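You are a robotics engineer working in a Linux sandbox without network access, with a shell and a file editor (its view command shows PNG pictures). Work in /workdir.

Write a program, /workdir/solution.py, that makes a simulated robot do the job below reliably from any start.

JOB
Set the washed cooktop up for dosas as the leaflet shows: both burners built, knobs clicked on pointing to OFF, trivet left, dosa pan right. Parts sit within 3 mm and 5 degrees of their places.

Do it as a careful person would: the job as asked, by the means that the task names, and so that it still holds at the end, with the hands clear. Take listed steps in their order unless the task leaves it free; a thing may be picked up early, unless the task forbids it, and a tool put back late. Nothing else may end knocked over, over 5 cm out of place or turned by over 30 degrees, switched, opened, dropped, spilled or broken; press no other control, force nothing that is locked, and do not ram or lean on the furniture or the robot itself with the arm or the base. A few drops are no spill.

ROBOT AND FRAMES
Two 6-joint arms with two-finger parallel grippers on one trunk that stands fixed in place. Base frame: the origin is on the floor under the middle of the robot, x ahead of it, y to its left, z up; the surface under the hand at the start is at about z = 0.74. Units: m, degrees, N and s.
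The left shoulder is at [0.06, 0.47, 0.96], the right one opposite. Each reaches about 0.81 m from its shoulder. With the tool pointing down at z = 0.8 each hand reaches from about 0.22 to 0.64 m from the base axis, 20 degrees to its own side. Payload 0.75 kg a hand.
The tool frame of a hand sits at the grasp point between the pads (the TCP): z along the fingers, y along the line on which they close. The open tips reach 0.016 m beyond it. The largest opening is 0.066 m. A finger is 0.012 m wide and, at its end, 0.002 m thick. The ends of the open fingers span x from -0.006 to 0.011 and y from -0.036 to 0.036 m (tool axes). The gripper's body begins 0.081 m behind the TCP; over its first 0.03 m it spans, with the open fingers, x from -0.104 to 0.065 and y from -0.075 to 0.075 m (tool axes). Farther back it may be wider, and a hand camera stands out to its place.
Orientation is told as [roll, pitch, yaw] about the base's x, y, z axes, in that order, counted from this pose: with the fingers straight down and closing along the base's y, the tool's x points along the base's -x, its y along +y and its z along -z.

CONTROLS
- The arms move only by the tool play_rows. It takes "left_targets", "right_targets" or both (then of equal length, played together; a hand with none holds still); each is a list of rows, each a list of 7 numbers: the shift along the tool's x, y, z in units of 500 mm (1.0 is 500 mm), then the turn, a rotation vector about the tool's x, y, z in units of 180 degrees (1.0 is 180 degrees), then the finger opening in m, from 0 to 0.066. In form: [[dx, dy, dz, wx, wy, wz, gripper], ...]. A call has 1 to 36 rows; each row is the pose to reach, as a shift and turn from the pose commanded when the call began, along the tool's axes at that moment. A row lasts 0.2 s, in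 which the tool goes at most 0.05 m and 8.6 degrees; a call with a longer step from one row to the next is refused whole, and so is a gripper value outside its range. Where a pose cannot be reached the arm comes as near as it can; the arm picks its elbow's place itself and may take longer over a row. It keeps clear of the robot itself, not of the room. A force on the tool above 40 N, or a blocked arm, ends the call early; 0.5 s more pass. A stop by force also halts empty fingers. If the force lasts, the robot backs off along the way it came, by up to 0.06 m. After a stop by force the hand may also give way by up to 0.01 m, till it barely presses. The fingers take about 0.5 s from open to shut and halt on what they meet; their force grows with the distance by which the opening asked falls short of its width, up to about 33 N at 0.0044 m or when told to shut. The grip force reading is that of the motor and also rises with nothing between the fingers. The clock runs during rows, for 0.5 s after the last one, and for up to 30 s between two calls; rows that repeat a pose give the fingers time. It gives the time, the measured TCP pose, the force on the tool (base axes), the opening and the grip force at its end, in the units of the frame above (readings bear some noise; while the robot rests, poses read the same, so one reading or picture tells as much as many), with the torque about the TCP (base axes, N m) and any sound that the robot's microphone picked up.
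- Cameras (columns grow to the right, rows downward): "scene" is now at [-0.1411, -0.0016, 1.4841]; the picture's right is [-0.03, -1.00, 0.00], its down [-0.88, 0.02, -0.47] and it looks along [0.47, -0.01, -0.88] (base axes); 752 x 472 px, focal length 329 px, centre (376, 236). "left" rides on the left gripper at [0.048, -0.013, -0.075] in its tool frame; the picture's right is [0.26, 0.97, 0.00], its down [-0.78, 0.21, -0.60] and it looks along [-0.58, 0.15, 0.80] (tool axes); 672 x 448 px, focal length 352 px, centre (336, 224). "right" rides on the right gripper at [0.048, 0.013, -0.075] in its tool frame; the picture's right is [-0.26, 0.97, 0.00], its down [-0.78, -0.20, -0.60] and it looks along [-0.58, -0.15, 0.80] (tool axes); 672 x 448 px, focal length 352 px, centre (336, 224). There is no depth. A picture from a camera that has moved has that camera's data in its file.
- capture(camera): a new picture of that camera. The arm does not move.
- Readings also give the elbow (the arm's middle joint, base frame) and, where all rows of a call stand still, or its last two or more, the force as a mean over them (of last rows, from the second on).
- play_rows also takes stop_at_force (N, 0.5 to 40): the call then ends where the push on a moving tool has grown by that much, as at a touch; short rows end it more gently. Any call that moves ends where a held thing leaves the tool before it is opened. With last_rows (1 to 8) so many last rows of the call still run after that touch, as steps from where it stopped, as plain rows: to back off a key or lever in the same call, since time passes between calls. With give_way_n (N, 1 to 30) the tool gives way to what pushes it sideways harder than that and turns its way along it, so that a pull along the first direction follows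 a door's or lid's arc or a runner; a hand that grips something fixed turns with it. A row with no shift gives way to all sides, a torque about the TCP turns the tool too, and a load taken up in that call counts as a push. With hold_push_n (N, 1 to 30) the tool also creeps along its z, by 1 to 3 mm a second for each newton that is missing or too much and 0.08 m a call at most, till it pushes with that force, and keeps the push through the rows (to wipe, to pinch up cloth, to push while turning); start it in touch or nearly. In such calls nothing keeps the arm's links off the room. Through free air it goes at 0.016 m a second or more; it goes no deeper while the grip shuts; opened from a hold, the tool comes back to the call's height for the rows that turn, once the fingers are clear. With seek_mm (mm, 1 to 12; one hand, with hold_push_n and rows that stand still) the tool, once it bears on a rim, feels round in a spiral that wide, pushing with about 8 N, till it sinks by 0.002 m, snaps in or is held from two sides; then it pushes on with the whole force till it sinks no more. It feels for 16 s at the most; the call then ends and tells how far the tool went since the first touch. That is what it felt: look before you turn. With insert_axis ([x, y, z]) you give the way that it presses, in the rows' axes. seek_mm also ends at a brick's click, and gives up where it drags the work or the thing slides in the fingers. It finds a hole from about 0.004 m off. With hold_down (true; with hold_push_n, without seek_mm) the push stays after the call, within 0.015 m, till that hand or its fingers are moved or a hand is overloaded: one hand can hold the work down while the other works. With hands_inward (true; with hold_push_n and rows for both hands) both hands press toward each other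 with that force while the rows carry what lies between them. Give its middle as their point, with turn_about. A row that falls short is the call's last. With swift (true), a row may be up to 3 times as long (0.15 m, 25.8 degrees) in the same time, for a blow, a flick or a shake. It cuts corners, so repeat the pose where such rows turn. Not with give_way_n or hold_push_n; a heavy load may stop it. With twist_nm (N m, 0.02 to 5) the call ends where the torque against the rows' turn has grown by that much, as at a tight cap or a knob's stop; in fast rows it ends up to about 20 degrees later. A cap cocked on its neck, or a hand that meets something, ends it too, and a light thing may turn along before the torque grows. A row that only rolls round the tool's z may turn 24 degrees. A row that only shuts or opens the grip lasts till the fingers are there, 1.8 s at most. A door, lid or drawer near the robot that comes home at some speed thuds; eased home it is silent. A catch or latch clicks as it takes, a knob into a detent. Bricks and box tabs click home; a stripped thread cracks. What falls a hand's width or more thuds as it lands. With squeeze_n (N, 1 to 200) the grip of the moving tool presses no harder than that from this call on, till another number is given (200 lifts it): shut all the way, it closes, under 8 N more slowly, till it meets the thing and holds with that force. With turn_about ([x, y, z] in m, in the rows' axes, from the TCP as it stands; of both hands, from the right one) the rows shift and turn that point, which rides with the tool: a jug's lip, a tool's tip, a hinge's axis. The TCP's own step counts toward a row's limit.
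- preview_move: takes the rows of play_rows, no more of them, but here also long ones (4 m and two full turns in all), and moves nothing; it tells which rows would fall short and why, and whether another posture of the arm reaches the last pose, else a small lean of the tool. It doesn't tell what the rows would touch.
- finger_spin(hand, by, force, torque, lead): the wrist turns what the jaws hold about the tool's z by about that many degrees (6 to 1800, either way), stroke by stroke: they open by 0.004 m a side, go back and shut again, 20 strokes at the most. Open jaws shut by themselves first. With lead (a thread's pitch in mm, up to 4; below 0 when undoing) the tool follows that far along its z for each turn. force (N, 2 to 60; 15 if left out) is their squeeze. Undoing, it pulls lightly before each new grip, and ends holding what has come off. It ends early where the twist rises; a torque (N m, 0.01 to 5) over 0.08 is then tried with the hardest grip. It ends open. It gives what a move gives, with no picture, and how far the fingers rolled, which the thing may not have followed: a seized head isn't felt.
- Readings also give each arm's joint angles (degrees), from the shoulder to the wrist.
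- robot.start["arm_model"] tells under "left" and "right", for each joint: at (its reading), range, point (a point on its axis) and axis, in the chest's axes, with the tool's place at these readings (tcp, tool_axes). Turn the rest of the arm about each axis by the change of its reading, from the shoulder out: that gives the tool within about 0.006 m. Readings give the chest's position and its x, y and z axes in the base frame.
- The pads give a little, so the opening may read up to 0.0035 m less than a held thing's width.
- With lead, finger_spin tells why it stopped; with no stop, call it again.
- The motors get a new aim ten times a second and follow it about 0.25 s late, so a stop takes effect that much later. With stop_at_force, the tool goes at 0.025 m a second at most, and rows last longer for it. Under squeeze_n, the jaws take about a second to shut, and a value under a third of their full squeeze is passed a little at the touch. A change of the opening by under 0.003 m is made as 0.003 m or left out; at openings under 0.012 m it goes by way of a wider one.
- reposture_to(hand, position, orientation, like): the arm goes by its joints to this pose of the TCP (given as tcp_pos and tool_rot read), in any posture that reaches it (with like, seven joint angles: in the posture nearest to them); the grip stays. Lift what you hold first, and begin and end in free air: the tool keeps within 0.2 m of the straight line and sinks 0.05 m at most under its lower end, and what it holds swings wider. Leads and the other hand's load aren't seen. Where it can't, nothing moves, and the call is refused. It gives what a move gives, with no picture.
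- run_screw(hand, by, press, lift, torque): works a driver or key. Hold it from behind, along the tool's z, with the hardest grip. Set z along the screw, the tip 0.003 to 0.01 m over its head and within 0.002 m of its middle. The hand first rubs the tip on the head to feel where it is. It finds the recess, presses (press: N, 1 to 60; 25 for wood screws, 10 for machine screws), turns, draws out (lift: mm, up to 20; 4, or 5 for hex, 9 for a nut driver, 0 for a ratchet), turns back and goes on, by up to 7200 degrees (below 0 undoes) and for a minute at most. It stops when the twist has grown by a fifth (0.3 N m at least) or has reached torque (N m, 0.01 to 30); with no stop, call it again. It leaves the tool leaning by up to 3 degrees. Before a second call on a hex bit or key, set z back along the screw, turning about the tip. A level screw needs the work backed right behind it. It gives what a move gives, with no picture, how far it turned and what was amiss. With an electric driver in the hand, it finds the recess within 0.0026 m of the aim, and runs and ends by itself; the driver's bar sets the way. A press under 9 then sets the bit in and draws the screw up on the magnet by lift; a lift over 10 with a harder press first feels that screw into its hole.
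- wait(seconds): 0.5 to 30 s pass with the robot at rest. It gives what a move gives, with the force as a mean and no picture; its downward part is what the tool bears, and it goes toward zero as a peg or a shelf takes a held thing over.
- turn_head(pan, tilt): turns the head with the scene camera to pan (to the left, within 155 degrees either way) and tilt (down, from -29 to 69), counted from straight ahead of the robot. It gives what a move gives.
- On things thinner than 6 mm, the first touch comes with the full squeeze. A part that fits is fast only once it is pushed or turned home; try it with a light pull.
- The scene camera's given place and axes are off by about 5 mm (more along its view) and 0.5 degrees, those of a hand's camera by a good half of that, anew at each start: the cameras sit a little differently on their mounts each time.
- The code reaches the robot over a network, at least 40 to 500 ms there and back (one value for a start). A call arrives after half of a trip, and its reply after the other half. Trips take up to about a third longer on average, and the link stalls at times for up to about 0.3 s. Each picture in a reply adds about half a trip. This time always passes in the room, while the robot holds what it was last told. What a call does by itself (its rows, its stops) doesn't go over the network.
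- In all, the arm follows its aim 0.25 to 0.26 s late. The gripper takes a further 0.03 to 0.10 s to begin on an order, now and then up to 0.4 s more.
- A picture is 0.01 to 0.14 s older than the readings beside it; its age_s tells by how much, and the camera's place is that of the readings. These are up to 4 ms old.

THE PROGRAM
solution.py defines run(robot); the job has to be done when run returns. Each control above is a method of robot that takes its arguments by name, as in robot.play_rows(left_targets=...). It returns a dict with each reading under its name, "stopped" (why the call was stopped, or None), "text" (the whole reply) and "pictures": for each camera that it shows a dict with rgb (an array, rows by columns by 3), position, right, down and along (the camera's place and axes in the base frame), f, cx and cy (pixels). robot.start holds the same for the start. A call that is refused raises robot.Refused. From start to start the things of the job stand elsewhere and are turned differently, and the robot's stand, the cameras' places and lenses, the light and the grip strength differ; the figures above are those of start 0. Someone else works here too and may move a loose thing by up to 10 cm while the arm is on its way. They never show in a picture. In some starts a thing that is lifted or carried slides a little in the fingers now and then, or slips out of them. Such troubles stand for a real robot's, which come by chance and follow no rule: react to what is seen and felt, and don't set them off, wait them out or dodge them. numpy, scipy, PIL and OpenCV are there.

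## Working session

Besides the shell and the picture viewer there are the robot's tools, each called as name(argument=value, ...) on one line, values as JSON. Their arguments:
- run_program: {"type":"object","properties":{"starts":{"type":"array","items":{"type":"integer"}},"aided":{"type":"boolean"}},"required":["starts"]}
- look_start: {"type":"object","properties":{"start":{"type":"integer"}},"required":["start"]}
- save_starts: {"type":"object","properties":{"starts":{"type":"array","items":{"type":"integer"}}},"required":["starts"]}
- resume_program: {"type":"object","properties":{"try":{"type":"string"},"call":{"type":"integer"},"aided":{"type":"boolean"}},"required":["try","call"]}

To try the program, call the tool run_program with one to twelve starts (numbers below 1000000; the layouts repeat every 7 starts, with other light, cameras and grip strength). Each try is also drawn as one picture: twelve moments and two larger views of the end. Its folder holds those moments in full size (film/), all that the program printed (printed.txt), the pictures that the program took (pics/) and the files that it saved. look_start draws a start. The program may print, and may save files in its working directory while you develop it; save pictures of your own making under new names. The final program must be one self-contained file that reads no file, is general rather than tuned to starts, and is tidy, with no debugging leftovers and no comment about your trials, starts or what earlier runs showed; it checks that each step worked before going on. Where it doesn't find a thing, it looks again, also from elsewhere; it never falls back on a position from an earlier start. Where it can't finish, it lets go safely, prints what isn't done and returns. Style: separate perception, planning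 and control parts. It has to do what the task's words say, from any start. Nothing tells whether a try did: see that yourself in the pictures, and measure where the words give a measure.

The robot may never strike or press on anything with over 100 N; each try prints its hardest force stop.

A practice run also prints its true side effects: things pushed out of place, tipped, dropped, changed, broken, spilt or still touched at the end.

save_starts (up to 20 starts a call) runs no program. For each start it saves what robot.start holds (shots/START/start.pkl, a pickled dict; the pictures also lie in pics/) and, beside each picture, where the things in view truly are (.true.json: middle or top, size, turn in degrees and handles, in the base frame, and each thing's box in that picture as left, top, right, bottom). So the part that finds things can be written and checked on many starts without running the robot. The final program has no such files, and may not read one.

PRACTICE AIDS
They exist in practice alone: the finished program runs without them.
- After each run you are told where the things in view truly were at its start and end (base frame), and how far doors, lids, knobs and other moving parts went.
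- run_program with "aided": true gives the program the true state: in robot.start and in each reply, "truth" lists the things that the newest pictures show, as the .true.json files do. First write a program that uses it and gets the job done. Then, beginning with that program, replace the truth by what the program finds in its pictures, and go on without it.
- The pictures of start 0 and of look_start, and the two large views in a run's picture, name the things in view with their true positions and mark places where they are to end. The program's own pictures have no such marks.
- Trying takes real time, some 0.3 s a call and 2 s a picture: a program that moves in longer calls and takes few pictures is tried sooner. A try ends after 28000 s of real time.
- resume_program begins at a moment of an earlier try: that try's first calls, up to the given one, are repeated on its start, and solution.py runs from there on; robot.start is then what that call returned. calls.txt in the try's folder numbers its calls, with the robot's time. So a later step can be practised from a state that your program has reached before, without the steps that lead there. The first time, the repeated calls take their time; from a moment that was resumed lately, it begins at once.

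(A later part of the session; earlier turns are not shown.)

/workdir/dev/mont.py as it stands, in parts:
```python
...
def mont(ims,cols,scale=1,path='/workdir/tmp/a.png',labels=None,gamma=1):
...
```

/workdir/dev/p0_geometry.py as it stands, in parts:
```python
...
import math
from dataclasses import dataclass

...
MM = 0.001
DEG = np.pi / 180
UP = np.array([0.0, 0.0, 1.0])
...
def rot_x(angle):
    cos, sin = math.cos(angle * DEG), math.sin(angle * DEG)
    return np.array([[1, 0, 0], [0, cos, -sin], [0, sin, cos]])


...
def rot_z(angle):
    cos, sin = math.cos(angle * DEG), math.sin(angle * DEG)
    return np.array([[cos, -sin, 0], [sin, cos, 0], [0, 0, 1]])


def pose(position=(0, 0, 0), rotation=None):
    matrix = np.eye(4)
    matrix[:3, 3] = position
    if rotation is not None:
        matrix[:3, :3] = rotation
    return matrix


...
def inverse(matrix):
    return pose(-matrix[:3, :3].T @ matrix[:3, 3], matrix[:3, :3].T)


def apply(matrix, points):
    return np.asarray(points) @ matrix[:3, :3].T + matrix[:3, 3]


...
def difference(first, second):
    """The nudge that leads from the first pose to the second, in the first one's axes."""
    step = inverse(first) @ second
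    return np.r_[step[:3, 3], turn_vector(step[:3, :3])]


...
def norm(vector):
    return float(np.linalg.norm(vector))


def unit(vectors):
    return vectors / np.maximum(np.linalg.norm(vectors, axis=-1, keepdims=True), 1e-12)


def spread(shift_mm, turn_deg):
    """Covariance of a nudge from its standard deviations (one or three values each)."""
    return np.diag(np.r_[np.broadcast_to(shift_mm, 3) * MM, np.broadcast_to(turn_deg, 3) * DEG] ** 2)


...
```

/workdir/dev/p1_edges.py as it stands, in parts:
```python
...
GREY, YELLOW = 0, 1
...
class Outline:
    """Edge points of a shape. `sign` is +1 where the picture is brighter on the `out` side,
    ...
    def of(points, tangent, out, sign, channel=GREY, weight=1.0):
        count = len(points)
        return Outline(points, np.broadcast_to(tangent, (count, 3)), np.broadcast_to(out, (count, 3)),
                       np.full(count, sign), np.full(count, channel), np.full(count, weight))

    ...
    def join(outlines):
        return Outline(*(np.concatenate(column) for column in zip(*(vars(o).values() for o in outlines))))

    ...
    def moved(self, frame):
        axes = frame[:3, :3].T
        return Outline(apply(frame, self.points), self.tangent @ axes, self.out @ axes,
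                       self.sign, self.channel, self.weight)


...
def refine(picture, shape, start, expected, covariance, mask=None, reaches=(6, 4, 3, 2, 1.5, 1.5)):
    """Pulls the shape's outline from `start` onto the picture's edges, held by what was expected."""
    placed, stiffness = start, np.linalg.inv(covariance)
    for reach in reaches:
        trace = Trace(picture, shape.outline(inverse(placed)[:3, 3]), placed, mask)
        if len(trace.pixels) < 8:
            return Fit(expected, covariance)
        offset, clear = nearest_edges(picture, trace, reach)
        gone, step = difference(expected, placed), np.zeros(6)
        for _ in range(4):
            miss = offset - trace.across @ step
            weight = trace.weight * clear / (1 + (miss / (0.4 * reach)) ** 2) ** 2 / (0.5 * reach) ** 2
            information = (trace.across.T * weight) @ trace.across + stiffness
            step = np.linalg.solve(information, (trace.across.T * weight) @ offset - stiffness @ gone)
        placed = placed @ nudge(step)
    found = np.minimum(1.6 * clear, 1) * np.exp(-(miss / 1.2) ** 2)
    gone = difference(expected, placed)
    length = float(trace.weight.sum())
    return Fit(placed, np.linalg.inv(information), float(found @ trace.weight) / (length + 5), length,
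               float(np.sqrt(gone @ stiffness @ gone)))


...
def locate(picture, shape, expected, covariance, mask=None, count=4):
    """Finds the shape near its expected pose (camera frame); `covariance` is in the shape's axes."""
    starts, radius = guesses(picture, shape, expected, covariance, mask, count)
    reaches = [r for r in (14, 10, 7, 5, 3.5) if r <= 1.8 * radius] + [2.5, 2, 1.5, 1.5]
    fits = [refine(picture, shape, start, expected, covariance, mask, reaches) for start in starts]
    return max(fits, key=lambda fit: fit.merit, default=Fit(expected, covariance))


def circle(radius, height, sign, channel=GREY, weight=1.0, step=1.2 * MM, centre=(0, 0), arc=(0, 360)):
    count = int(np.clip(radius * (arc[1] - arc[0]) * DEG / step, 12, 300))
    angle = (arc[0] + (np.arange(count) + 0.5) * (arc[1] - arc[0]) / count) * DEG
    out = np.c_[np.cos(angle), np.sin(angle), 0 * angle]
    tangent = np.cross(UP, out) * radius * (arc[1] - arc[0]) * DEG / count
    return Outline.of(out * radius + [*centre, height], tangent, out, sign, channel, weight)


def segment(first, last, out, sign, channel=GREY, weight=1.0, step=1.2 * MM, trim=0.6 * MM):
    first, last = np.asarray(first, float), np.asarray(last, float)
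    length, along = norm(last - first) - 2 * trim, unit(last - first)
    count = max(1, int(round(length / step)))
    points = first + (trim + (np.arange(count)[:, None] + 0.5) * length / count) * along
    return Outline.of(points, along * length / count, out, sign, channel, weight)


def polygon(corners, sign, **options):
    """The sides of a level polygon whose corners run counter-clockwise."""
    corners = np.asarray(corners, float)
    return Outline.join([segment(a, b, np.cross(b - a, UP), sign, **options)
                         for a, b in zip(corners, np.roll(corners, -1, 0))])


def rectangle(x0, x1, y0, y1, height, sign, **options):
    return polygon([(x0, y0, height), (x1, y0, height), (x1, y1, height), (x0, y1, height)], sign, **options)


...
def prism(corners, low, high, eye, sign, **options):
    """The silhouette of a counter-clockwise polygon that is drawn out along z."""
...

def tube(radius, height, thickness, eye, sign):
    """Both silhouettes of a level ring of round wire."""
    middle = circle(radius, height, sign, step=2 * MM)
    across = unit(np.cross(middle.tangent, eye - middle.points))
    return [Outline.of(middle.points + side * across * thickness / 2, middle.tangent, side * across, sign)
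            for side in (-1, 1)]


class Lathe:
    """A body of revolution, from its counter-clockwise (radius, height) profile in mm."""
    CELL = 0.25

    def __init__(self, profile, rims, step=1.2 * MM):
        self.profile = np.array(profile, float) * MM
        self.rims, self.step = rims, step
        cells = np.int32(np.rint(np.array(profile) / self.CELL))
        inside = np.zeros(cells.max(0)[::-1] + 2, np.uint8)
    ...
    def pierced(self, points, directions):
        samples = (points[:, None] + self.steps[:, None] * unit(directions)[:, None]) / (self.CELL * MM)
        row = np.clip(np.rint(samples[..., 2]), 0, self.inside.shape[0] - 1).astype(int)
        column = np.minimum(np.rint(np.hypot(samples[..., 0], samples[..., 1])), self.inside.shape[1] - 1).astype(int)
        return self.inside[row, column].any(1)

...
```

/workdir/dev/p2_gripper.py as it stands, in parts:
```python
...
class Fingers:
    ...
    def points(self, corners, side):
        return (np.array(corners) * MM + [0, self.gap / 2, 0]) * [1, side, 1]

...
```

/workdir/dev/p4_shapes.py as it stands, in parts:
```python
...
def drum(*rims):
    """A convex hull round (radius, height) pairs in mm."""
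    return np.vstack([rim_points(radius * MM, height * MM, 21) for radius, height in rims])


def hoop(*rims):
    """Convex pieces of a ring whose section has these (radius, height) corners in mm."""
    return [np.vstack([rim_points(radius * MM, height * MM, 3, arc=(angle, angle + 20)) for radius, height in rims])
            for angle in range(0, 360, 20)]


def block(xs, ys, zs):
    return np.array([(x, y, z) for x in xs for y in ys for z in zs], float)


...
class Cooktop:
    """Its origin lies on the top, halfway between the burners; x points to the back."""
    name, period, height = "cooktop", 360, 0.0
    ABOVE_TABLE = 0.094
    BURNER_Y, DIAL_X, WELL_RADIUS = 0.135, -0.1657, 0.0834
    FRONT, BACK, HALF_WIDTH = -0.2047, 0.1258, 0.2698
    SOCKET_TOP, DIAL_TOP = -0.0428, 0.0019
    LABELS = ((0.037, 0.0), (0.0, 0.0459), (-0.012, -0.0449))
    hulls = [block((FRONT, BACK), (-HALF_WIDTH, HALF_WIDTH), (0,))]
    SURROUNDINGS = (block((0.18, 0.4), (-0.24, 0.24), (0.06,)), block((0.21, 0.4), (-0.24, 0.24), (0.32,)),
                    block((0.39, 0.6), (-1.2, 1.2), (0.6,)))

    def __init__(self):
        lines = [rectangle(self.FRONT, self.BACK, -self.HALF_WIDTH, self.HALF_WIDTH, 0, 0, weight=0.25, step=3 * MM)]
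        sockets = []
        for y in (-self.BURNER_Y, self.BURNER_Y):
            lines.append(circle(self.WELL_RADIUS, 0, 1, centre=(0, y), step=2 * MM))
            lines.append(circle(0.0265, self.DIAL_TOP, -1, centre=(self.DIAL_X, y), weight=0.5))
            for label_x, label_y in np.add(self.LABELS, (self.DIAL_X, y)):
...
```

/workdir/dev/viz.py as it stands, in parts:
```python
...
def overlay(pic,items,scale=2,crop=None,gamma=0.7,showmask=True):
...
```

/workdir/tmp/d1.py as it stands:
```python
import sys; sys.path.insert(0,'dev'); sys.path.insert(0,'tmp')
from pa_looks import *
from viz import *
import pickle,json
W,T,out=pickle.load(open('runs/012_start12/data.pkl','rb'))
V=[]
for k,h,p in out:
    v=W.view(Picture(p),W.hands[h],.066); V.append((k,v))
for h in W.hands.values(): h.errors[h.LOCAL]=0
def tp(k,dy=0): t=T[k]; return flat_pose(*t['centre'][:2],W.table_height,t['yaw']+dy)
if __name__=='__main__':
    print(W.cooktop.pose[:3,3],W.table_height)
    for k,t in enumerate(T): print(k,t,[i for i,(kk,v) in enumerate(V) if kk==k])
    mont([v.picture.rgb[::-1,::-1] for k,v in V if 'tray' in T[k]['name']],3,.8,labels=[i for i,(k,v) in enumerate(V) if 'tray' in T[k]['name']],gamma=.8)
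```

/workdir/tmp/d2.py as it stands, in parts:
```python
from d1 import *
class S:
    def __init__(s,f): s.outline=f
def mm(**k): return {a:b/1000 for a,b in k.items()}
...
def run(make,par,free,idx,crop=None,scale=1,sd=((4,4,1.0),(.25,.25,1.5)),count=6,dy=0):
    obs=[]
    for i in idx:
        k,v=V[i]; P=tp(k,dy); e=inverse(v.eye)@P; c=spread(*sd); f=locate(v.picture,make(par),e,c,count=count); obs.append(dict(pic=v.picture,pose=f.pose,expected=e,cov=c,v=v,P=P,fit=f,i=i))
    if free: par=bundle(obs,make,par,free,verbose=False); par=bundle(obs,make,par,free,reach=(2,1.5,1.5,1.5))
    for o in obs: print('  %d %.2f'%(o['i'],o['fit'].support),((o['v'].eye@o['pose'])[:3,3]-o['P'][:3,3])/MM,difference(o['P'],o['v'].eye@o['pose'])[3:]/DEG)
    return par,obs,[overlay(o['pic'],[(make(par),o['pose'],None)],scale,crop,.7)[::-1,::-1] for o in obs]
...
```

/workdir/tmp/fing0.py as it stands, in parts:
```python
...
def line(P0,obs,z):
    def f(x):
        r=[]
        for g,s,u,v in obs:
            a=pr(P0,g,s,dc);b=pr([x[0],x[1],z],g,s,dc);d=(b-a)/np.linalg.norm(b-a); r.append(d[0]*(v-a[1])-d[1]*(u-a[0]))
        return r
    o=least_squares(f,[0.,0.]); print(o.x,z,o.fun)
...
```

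View /workdir/tmp/a.png

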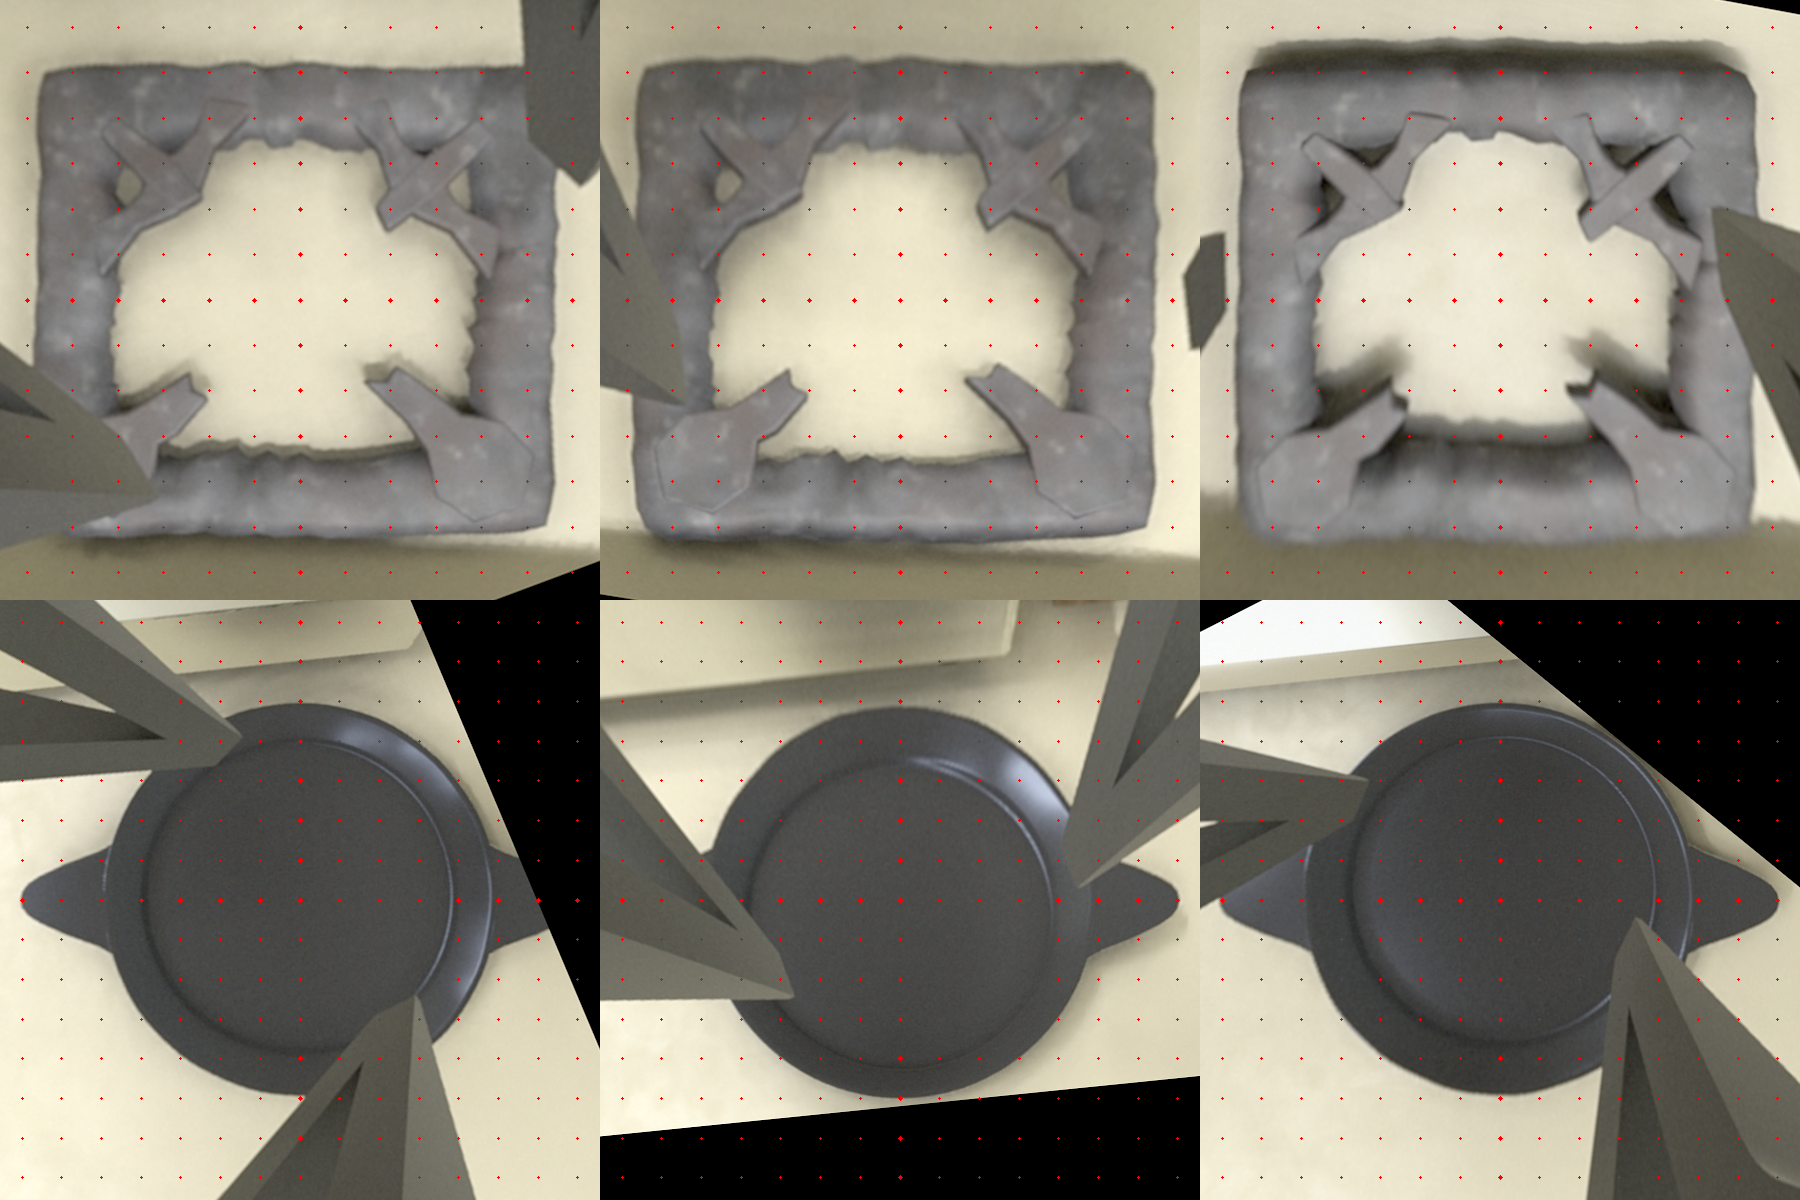

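```bash
cd /workdir; cat > tmp/d7.py <<'EOF'
from d2 import *
def rounded(m,a,b,eye,side):
    n=unit(np.cross(m.tangent,eye-m.points)); n=n*np.sign((n*m.out).sum(1))[:,None]*side; o=unit(m.out); nr=(n*o).sum(1)[:,None]; nz=n[:,2:]
    return Outline(m.points+(a*a*nr*o+b*b*nz*UP)/np.hypot(a*nr,b*nz),m.tangent,n,m.sign,m.channel,m.weight)
def chain(c,z,sign,**k):
    c=[np.array([x*MM,y*MM,z]) for x,y in c]
    return [segment(a,b,np.cross(b-a,UP),sign,**k) for a,b in zip(c,c[1:])]
def triv(p,o=None):
    def f(eye):
        a,b,z=p['a'],p['b'],p['z']; X,Y=p['X'],p['Y']; L=[]
        for q in (((X,-.047,z),(X,.047,z)),((.052,Y,z),(-.052,Y,z)),((-X,.047,z),(-X,-.047,z)),((-.052,-Y,z),(.052,-Y,z))):
            q=np.array(q); L.append(rounded(segment(*q,np.cross(q[1]-q[0],UP),1),a,b,eye,1))
        for q in (((p['x1'],-.021,z),(p['x1'],.006,z)),((.014,p['y1'],z),(-.015,p['y1'],z)),((-p['x2'],.008,z),(-p['x2'],-.020,z)),((-.027,-p['y2'],z),(.026,-p['y2'],z))):
            q=np.array(q); L.append(rounded(segment(*q,np.cross(q[1]-q[0],UP),1),a,b,eye,-1))
        for c in ([(-29.8,-31.1),(-19.7,-21.9),(-23.4,-16.2),(-38.2,-24.3)],[(38.4,-25.6),(22.4,-15.1),(15.5,-17.9),(28.5,-30.9)],[(-37.5,10.5),(-34.2,15.7),(-21,22.3),(-17.9,32.5)],[(16.9,32.9),(19.7,25.2),(18.2,20.1),(20.8,15.1),(26.1,18.8),(34.4,14),(38.9,8.2)]):
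            e=Outline.join(chain(c,p['zp'],1,trim=.3*MM)); e.points=e.points*[1-p['s']*30,1-p['s']*30,1]+[p['px'],p['py'],0]; L.append(e)
        return Outline.join(L)
    return S(f)
def pan(p,o=None):
    rim=circle(.124,0,1,step=2*MM); th=np.arctan2(rim.points[:,1],rim.points[:,0]); r=p['R']+0*th; z=p['z']+0*th
    for k in p:
        if k[0] in 'rz' and len(k)==3:
            w=p[k]*(np.cos if k[1]=='c' else np.sin)(int(k[2])*th)
            if k[0]=='r': r=r+w
            else: z=z+w
    rim.points=rim.out*r[:,None]+UP*z[:,None]; L=[rim[np.abs(rim.points[:,1])>.038]]
    xs=(122,135,150,162,170,174.5); c=[(x,-p['w%d'%i]*1000) for i,x in enumerate(xs)]; c=c+[(x,-y) for x,y in c[::-1]]
    e=Outline.join(chain(c,0,1,trim=0)); e.points[:,2]=p['e0']+(p['e1']-p['e0'])*(e.points[:,0]-.122)/.053; e.points[:,0]+=p['dx']
    L+=[e,e.moved(pose(rotation=rot_z(180)))]; O=Outline.join(L)
    return S(lambda eye:O)
if __name__=='__main__':
    par,obs,ims=run(triv,mm(a=8.5,b=4.3,z=4.3,X=48.5,Y=43.2,x1=47,x2=48.7,y1=42.5,y2=42.5,zp=7,s=0,px=0,py=0),['X','Y','x1','x2','y1','y2','zp','s','px','py','b'],[46,47,48,49,50],(340,320),1.8,sd=((2,2,.3),(.15,.15,1)))
    P=mm(R=123,z=22,w0=33,w1=27,w2=20,w3=15,w4=9.5,w5=3,e0=18,e1=20,dx=0)
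    par,obs,ims2=run(pan,P,list(P),[51,52,53,54,55,56],(440,400),1.4,sd=((2,2,.3),(.15,.15,1)))
    for k in ('rc2','rs2','zc2','zs2','rc3','rs3','zc3','zs3','rc4','rs4','zc4','zs4','zc5','zs5','rc5','rs5','zc1','zs1'): par[k]=0
    par,obs,ims3=run(pan,par,list(par),[51,52,53,54,55,56],(440,400),1.4,sd=((2,2,.3),(.15,.15,1)))
    mont([ims[i] for i in (0,2,4)]+[ims2[i] for i in (0,2,5)]+[ims3[i] for i in (0,2,5)],3)
EOF
PYTHONPATH=$PYTHONPATH:tmp python3 tmp/d7.py
```

```text
sup 0.46 X=48.63(0.07) Y=42.97(0.07) x1=47.04(0.09) x2=48.36(0.08) y1=42.16(0.11) y2=42.68(0.09) zp=6.50(0.13) s=0.80(0.07) px=-0.18(0.06) py=-0.60(0.08) b=6.35(0.18)
  46 0.54 [ 0.02  1.04 -0.22] [-0.02 -0.07 -0.42]
  47 0.53 [-0.33  1.2   0.21] [ 0.08 -0.04 -0.61]
  48 0.44 [0.1  0.34 0.18] [-0.04  0.13 -0.12]
  49 0.40 [-0.32  2.18  0.11] [-0.01 -0.03 -0.57]
  50 0.37 [ 4.98  1.15 -0.43] [-0.1  -0.02 -0.35]
sup 0.94 R=123.14(0.33) z=22.16(0.65) w0=32.38(0.13) w1=26.91(0.10) w2=21.19(0.10) w3=15.35(0.11) w4=10.24(0.17) w5=3.90(0.36) e0=21.52(0.69) e1=24.61(0.67) dx=-0.72(0.48)
  51 0.96 [0.44 0.57 0.27] [-0.04 -0.02 -0.04]
  52 0.94 [-1.56 -0.1   0.32] [ 0.04 -0.22  0.02]
  53 0.95 [-0.11 -1.78 -0.64] [ 0.05 -0.01  0.01]
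  54 0.91 [-0.11  1.57 -0.02] [-0.1   0.01 -0.08]
  55 0.93 [-0.03  0.97 -0.14] [ 0.02 -0.1  -0.13]
  56 0.93 [-1.99  1.61  0.28] [-0.03 -0.26  0.04]
sup 0.95 R=123.29(0.33) z=21.85(0.67) w0=32.39(0.13) w1=26.95(0.10) w2=21.22(0.10) w3=15.37(0.11) w4=10.27(0.16) w5=3.90(0.36) e0=21.11(0.71) e1=24.22(0.69) dx=-0.45(0.49) rc2=-0.10(0.07) rs2=-0.06(0.06) zc2=0.17(0.12) zs2=0.12(0.09) rc3=0.05(0.06) rs3=-0.07(0.04) zc3=-0.08(0.12) zs3=0.06(0.08) rc4=0.11(0.04) rs4=0.04(0.03) zc4=-0.07(0.09) zs4=-0.07(0.07) zc5=-0.03(0.09) zs5=-0.02(0.07) rc5=0.07(0.04) rs5=0.00(0.03) zc1=0.36(0.14) zs1=-0.04(0.16)
  51 0.95 [0.36 0.51 0.23] [-0.04 -0.03 -0.04]
  52 0.95 [-1.37 -0.11  0.26] [ 0.   -0.2   0.03]
  53 0.95 [-0.17 -1.6  -0.45] [-0.01  0.05  0.02]
  54 0.95 [-0.34  1.21 -0.08] [-0.02 -0.   -0.12]
  55 0.96 [-0.03  0.76 -0.18] [ 0.04 -0.03 -0.15]
  56 0.93 [-1.55  1.39  0.23] [-0.02 -0.24  0.02]
```

View /workdir/tmp/a.png

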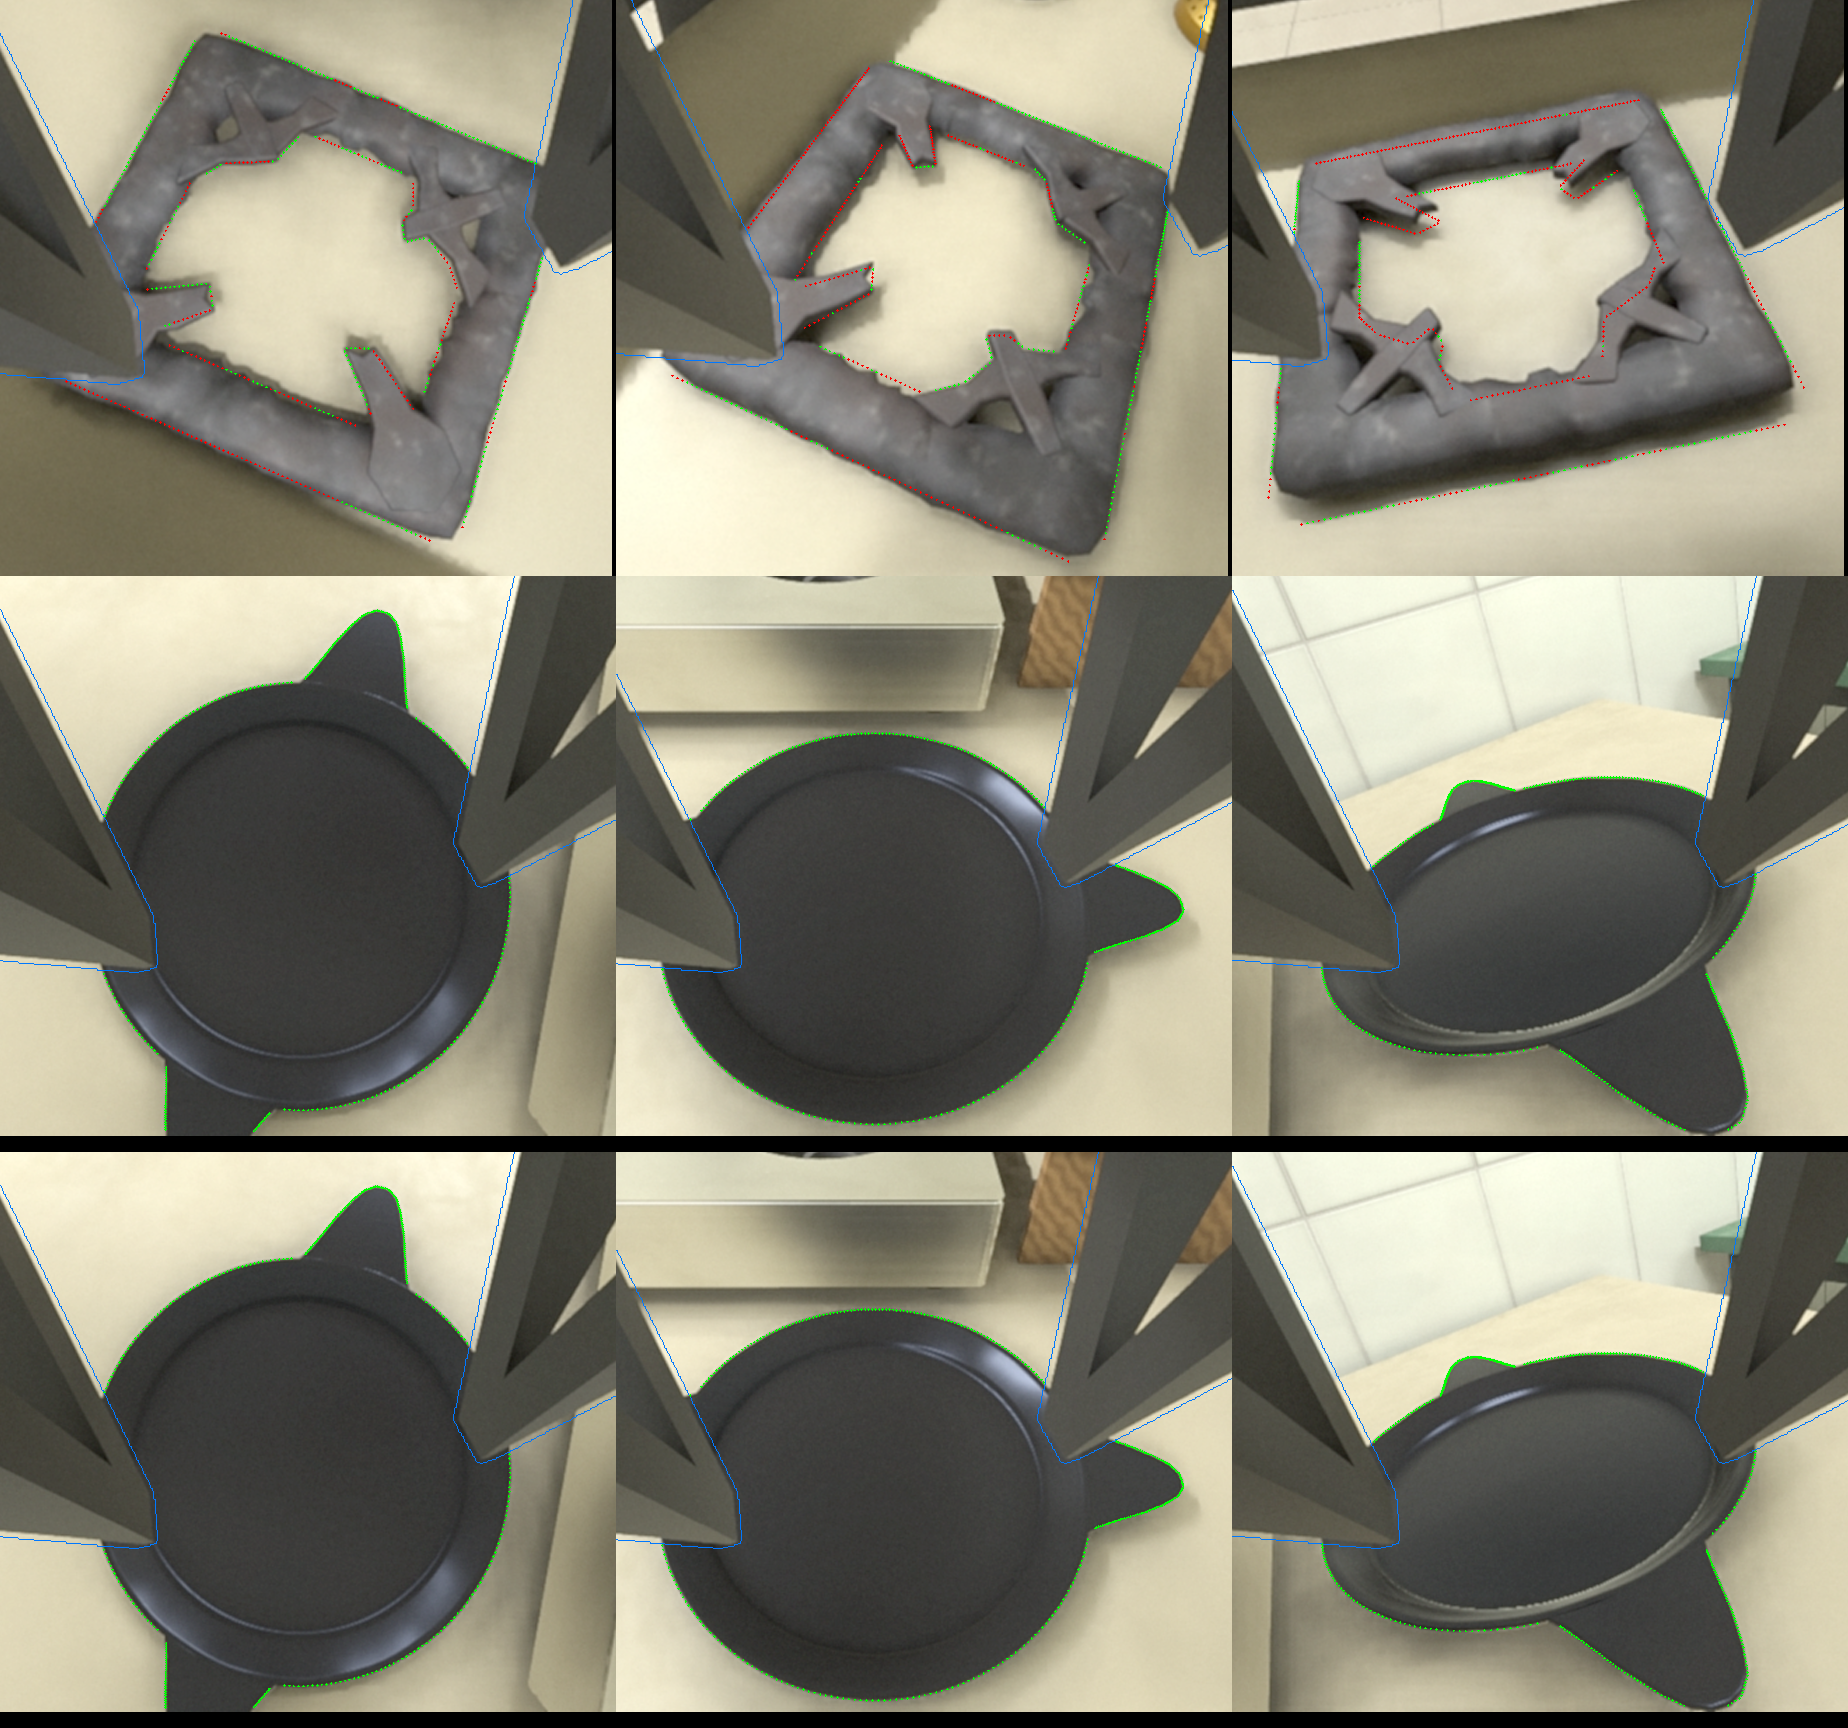

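```bash
cd /workdir; python3 - <<'EOF'
import re
s=open('dev/p1_edges.py').read()
old=s[s.index('def tube('):s.index('class Lathe:')]
new='''def silhouette(core, half_width, half_height, eye, side):
    """The outer (side 1) or inner (side -1) silhouette of a level bar of oval section round a core line."""
    out = unit(core.out)
    normal = unit(np.cross(core.tangent, eye - core.points))
    normal *= side * np.where((normal * out).sum(1, keepdims=True) < 0, -1, 1)
    sideways, upward = half_width * (normal * out).sum(1, keepdims=True), half_height * normal[:, 2:]
    offset = (half_width * sideways * out + half_height * upward * UP) / np.hypot(sideways, upward)
    return replace(core, points=core.points + offset, out=normal)


def tinted(outline, sign, weight=1.0):
    """The same edges as they show in yellowness, which tells a grey thing from its shadow."""
    return Outline.of(outline.points, outline.tangent, outline.out, sign, YELLOW, weight)


'''
s=s.replace(old,new)
s=s.replace('''def polygon(corners, sign, **options):
    """The sides of a level polygon whose corners run counter-clockwise."""
    corners = np.asarray(corners, float)
    return Outline.join([segment(a, b, np.cross(b - a, UP), sign, **options)
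                         for a, b in zip(corners, np.roll(corners, -1, 0))])


def rectangle(x0, x1, y0, y1, height, sign, **options):
    return polygon([(x0, y0, height), (x1, y0, height), (x1, y1, height), (x0, y1, height)], sign, **options)
''','''def chain(corners, sign, **options):
    """The sides between level corners that run counter-clockwise round a thing."""
    corners = np.asarray(corners, float)
    return Outline.join([segment(a, b, np.cross(b - a, UP), sign, **options) for a, b in zip(corners, corners[1:])])


def rectangle(x0, x1, y0, y1, height, sign, **options):
    return chain([(x, y, height) for x, y in ((x0, y0), (x1, y0), (x1, y1), (x0, y1), (x0, y0))], sign, **options)
''')
s=s.replace('''    placed, stiffness = start, np.linalg.inv(covariance)
    for reach in reaches:
''','''    placed, stiffness = start, np.linalg.inv(covariance)
    slack = max(1.2, shape.roughness * picture.focal / norm(start[:3, 3]))
    for reach in np.maximum(reaches, 1.25 * slack):
''').replace("np.exp(-(miss / 1.2) ** 2)","np.exp(-(miss / slack) ** 2)")
open('dev/p1_edges.py','w').write(s)
s=open('dev/p0_geometry.py').read().replace('from dataclasses import dataclass','from dataclasses import dataclass, replace'); open('dev/p0_geometry.py','w').write(s)
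s=open('dev/p2_gripper.py').read().replace('''in mm."""
    TIP''','''in mm."""
    roughness = 0.0
    TIP'''); open('dev/p2_gripper.py','w').write(s)
s=open('dev/p4_shapes.py').read()
s=s.replace('name, period, height = "cooktop", 360, 0.0','name, period, height, roughness = "cooktop", 360, 0.0, 0.0')
s=s.replace("block((0.39, 0.6), (-1.2, 1.2), (0.6,)))","block((0.39, 0.6), (-1.2, 1.2), (0.6,)), block((0.073, 0.085), (0.27, 0.292), (-0.037,)))")
s+='''

class Part:
    """A loose part. `skin` holds points of its underside and edge."""
    period, roughness = 0, 0.0

    @cached_property
    def height(self):
        return max(hull[:, 2].max() for hull in self.hulls)

    @cached_property
    def skin(self):
        return np.unique(np.vstack(self.hulls).round(5), axis=0)

    @cached_property
    def radius(self):
        return np.hypot(*self.skin[:, :2].T).max()


class Cup(Part):
    name = "burner cup"
    BODY = Lathe([(0, 0), (15.1, 0), (15.1, 30), (29, 45.3), (29, 65.2), (11.1, 65.2), (11.1, 70.4), (9.5, 72.3),
                  (0, 72.3)], rims=(1, 3, 4, 5, 6, 7))
    hulls = [drum((15.1, 0), (15.1, 30)), drum((15.1, 30), (29, 45.3), (29, 65.2)), drum((11.1, 65), (11.1, 72.3))]

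    def outline(self, eye):
        return self.BODY.outline(eye, 1)


class Crown(Part):
    name = "burner crown"
    BODY = Lathe([(14.2, 0), (29, 0), (29, 8.1), (23.2, 15.8), (13.5, 15.8)], rims=range(5))
    hulls = [drum((29, 0), (29, 8.1), (23.2, 15.8))]

    def outline(self, eye):
        return self.BODY.outline(eye, -1, YELLOW)


class Knob(Part):
    """Its pointer shows along x."""
    name, period = "knob", 360
    SKIRT = Lathe([(0, 0), (22, 0), (20.7, 14.2), (8, 19.2), (0, 19.2)], rims=(1, 2))
    FIN = np.array([(20, -3.5), (20, 3.5), (0, 5.9), (-19.3, 5.4), (-19.3, -5.4), (0, -5.9)]) * MM
    TOP = 0.0324
    POINTER = rectangle(0.0035, 0.019, -0.0016, 0.0016, TOP, -1, weight=1.5, trim=0.3 * MM)
    hulls = [drum((22.4, 0), (21, 15)), np.vstack([np.c_[FIN, np.full(6, 0.015)], np.c_[FIN, np.full(6, TOP)]])]

    def outline(self, eye):
        skirt = self.SKIRT.outline(eye, 1, inner_weight=0)
        crossing = skirt.points + (eye - skirt.points) * (0.022 - skirt.points[:, 2:]) / (eye[2] - skirt.points[:, 2:])
        behind_fin = (np.abs(crossing[:, :2]) < (0.028, 0.011)).all(1)
        fin = Outline.join(prism(self.FIN, 0.015, self.TOP, eye, 1))
        clear = ~self.SKIRT.pierced(fin.points, fin.points - eye) & (fin.points[:, 2] > 0.017)
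        return Outline.join([skirt[~behind_fin & (skirt.weight > 0)], fin[clear], self.POINTER])


class Tray(Part):
    name, roughness = "drip tray", 0.8 * MM
    RIM, LIP = circle(0.0878, 0.0105, 0, step=1.5 * MM), circle(0.049, 0.0015, 1, step=1.5 * MM)
    hulls = hoop((46.5, 0), (46.5, 4), (89.5, 9), (86, 14))

    def outline(self, eye):
        edges = Outline.join([silhouette(self.RIM, 0.0017, 0.0017, eye, 1),
                              silhouette(self.LIP, 0.0024, 0.0024, eye, -1)])
        return Outline.join([edges, tinted(edges, 1, 0.5)])


class Support(Part):
    name, period = "pan support", 90
    RING = circle(0.096, 0.0026, 1, step=2 * MM)
    PRONG = np.array([(44, 27.5), (66, 22.5), (84, 11.7), (89, 8), (98, 8), (98, 27.5), (96, 30.8), (45.7, 30.8)]) * MM
    PRONG_FRAMES = [pose(rotation=rot_z(angle) @ rot_x(90)) for angle in (0, 90, 180, 270)]
    hulls = hoop((90.4, 0), (90.4, 7), (102, 7), (102, 0)) + [
        apply(frame, [(r * MM, z * MM, side * MM) for r, z in ((44, 27), (44, 30.8), (98, 30.8), (98, 7), (89, 7))
                      for side in (-1, 1)]) for frame in PRONG_FRAMES]

    def outline(self, eye):
        lines = [silhouette(self.RING, 0.0056, 0.0038, eye, side) for side in (-1, 1)]
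        for frame in self.PRONG_FRAMES:
            edges = Outline.join(prism(self.PRONG, -1.1 * MM, 1.1 * MM, apply(inverse(frame), eye), 1)).moved(frame)
            lines.append(edges[edges.points[:, 2] > 0.0125])
        return Outline.join(lines)


class Trivet(Part):
    """Its crossed prongs lie toward +y."""
    name, period, roughness = "trivet", 360, 1.0 * MM
    OUTSIDE = Outline.join([chain(np.c_[side, (4.3, 4.3)] * MM, 1) for side in (
        ((48.4, -47), (48.4, 47)), ((52, 43), (-52, 43)), ((-48.4, 47), (-48.4, -47)), ((-52, -43), (52, -43)))])
    INSIDE = Outline.join([chain(np.c_[side, (4.3, 4.3)] * MM, 1) for side in (
        ((47, -21), (47, 6)), ((14, 42.4), (-15, 42.4)), ((-48.4, 8), (-48.4, -20)), ((-27, -42.7), (26, -42.7)))])
    PRONGS = Outline.join([chain(np.c_[corners, np.full(len(corners), 7)] * MM, 1, trim=0.3 * MM) for corners in (
        ((-29.8, -31.1), (-19.7, -21.9), (-23.4, -16.2), (-38.2, -24.3)),
        ((38.4, -25.6), (22.4, -15.1), (15.5, -17.9), (28.5, -30.9)),
        ((-37.5, 10.5), (-34.2, 15.7), (-21, 22.3), (-17.9, 32.5)),
        ((16.9, 32.9), (19.7, 25.2), (18.2, 20.1), (20.8, 15.1), (26.1, 18.8), (34.4, 14), (38.9, 8.2)))])
    hulls = [block(xs, ys, (0, 9)) * MM for side in (-1, 1) for xs, ys in (
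        ((39 * side, 57.5 * side), (-52, 0, 52)), ((-57.5, 0, 57.5), (34 * side, 52 * side)),
        ((17 * side, 40 * side), (15, 35)), ((17 * side, 40 * side), (-15, -35)))]

    def outline(self, eye):
        edges = Outline.join([silhouette(self.OUTSIDE, 0.0085, 0.0043, eye, 1),
                              silhouette(self.INSIDE, 0.0085, 0.0043, eye, -1), self.PRONGS])
        return Outline.join([edges, tinted(edges, 1)])


class Pan(Part):
    """Its ears lie along x."""
    name, period = "dosa pan", 180
    HALF_EAR = np.array([(121.3, -32.4, 21.5), (134.3, -26.9, 22.3), (149.3, -21.2, 23.1), (161.3, -15.3, 23.8),
                         (169.3, -10.2, 24.3), (173.8, -3.9, 24.6)]) * MM
    EAR = np.vstack([HALF_EAR, HALF_EAR[::-1] * [1, -1, 1]])
    EDGES = Outline.join([circle(0.1232, 0.0221, 1, step=2 * MM, arc=(18, 162)), chain(EAR, 1, trim=0)])
    hulls = [drum((100, 0), (124, 20), (124, 24))] + [
        np.vstack([ear + 1.5 * MM * UP, ear - 3 * MM * UP]) for ear in (EAR, EAR * [-1, 1, 1])]

    def outline(self, eye):
        return Outline.join([self.EDGES, self.EDGES.moved(pose(rotation=rot_z(180)))])
'''
open('dev/p4_shapes.py','w').write(s)
s=open('dev/p0_geometry.py').read().replace('replace\n','replace\nfrom functools import cached_property\n',1); open('dev/p0_geometry.py','w').write(s)
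EOF
cat > tmp/d8.py <<'EOF'
from d2 import *
K={'burner cup':Cup(),'washed drip tray':Tray(),'brass burner crown':Crown(),'washed pan support':Support(),'washed trivet':Trivet(),'washed dosa pan':Pan(),'cooktop knob':Knob()}
if __name__=='__main__':
  ims=[]
  for k,t in enumerate(T):
    sh=K[t['name']]; R=[]
    for i,(kk,v) in enumerate(V):
        if kk!=k: continue
        P=tp(k,90 if 'knob' in t['name'] else 0); e=inverse(v.eye)@P; f=locate(v.picture,sh,e,spread((5,5,1),(.25,.25,3 if sh.period else .01)),count=6)
        R.append(np.r_[f.support*100,((v.eye@f.pose)[:3,3]-P[:3,3])/MM,difference(P,v.eye@f.pose)[5]/DEG])
        if k in (8,) or i in (5,8,9,35,37,40,0): ims.append(overlay(v.picture,[(sh,f.pose,None)],1.4,(320,300),.7)[::-1,::-1])
    print(t['name'],' | '.join('%d: %.1f %.1f %.1f y%.1f'%tuple(r) for r in R))
  mont(ims,4)
EOF
sed -i 's/^class S:/class S:\n    roughness=0/' tmp/d2.py
PYTHONPATH=$PYTHONPATH:tmp python3 tmp/d8.py
```

```text
burner cup 76: 0.7 1.9 -2.4 y0.0 | 61: 1.4 2.5 -2.5 y-0.0 | 62: 1.6 2.9 -2.4 y0.0 | 58: 1.1 0.6 -2.9 y-0.0 | 54: 1.8 1.0 -3.0 y0.0
washed drip tray 47: 0.2 2.3 0.3 y-0.0 | 49: 0.4 3.6 -0.1 y0.0 | 50: 0.3 2.6 0.3 y0.0 | 53: -0.4 2.2 -0.5 y0.0 | 39: -0.5 2.3 -1.9 y-0.0 | 54: -0.1 2.6 -0.2 y0.0
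brass burner crown 72: 0.9 1.0 -2.5 y0.0 | 78: 1.2 1.4 -2.1 y0.0 | 79: 1.3 1.9 -2.1 y0.0 | 70: 0.8 -0.1 -3.0 y0.0
washed pan support 89: -0.2 0.1 0.1 y0.1 | 91: -0.8 0.1 0.5 y0.1 | 82: 0.4 -1.1 0.8 y0.1 | 83: -0.6 0.8 0.5 y0.2 | 83: 0.9 0.6 0.8 y0.1 | 89: -2.0 0.6 0.1 y0.2
burner cup 84: 1.3 1.8 -2.4 y0.0 | 66: 1.6 2.7 -2.7 y-0.0 | 65: 1.5 2.3 -2.5 y0.0 | 62: 1.8 2.2 -2.6 y-0.0
washed drip tray 43: 0.6 -0.5 -0.9 y-0.0 | 44: 0.4 -0.5 1.3 y0.0 | 48: -0.1 -0.9 -0.6 y-0.0 | 49: 0.3 0.2 0.5 y0.0 | 51: -0.0 -0.2 -1.4 y0.0 | 49: -0.8 -0.0 -1.8 y0.0
brass burner crown 56: -0.5 1.7 -0.8 y0.0 | 63: -0.7 2.4 -1.0 y0.0 | 58: -1.2 1.3 -2.9 y-0.0 | 55: -0.9 1.4 -2.5 y0.0 | 61: -1.3 0.8 -3.0 y-0.0
washed pan support 95: 0.9 0.4 -0.5 y0.1 | 90: -0.7 0.6 -1.0 y0.0 | 91: 0.4 0.3 -0.4 y0.1 | 89: 0.8 0.5 -0.3 y0.1 | 91: 2.0 -0.2 -0.5 y0.0 | 81: 2.6 -0.2 -0.3 y-0.0
washed trivet 54: -0.3 1.0 0.3 y-0.2 | 53: -1.4 1.1 1.0 y-0.1 | 46: -0.5 -0.5 2.1 y-0.3 | 44: -0.9 2.7 1.6 y-0.6 | 36: -1.4 0.7 0.1 y-0.3
washed dosa pan 96: 0.4 0.6 0.2 y-0.0 | 94: -1.5 -0.1 0.3 y0.0 | 96: -0.1 -1.6 -1.0 y0.0 | 92: -0.3 1.3 -0.5 y-0.1 | 93: -0.1 0.9 -0.2 y-0.1 | 92: -2.0 1.6 0.4 y0.0
cooktop knob 50: 0.5 3.1 -0.8 y-0.7 | 35: 0.6 4.7 -0.4 y2.0 | 69: -0.1 4.0 -3.2 y1.8 | 61: 0.7 3.4 -1.4 y-0.6
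cooktop knob 61: -0.3 1.0 -1.6 y0.0 | 63: -0.6 1.0 -2.5 y1.9 | 71: -0.8 2.2 -1.7 y-0.1 | 69: -0.8 1.2 -2.0 y1.2 | 57: -0.1 1.4 -0.7 y0.9
```

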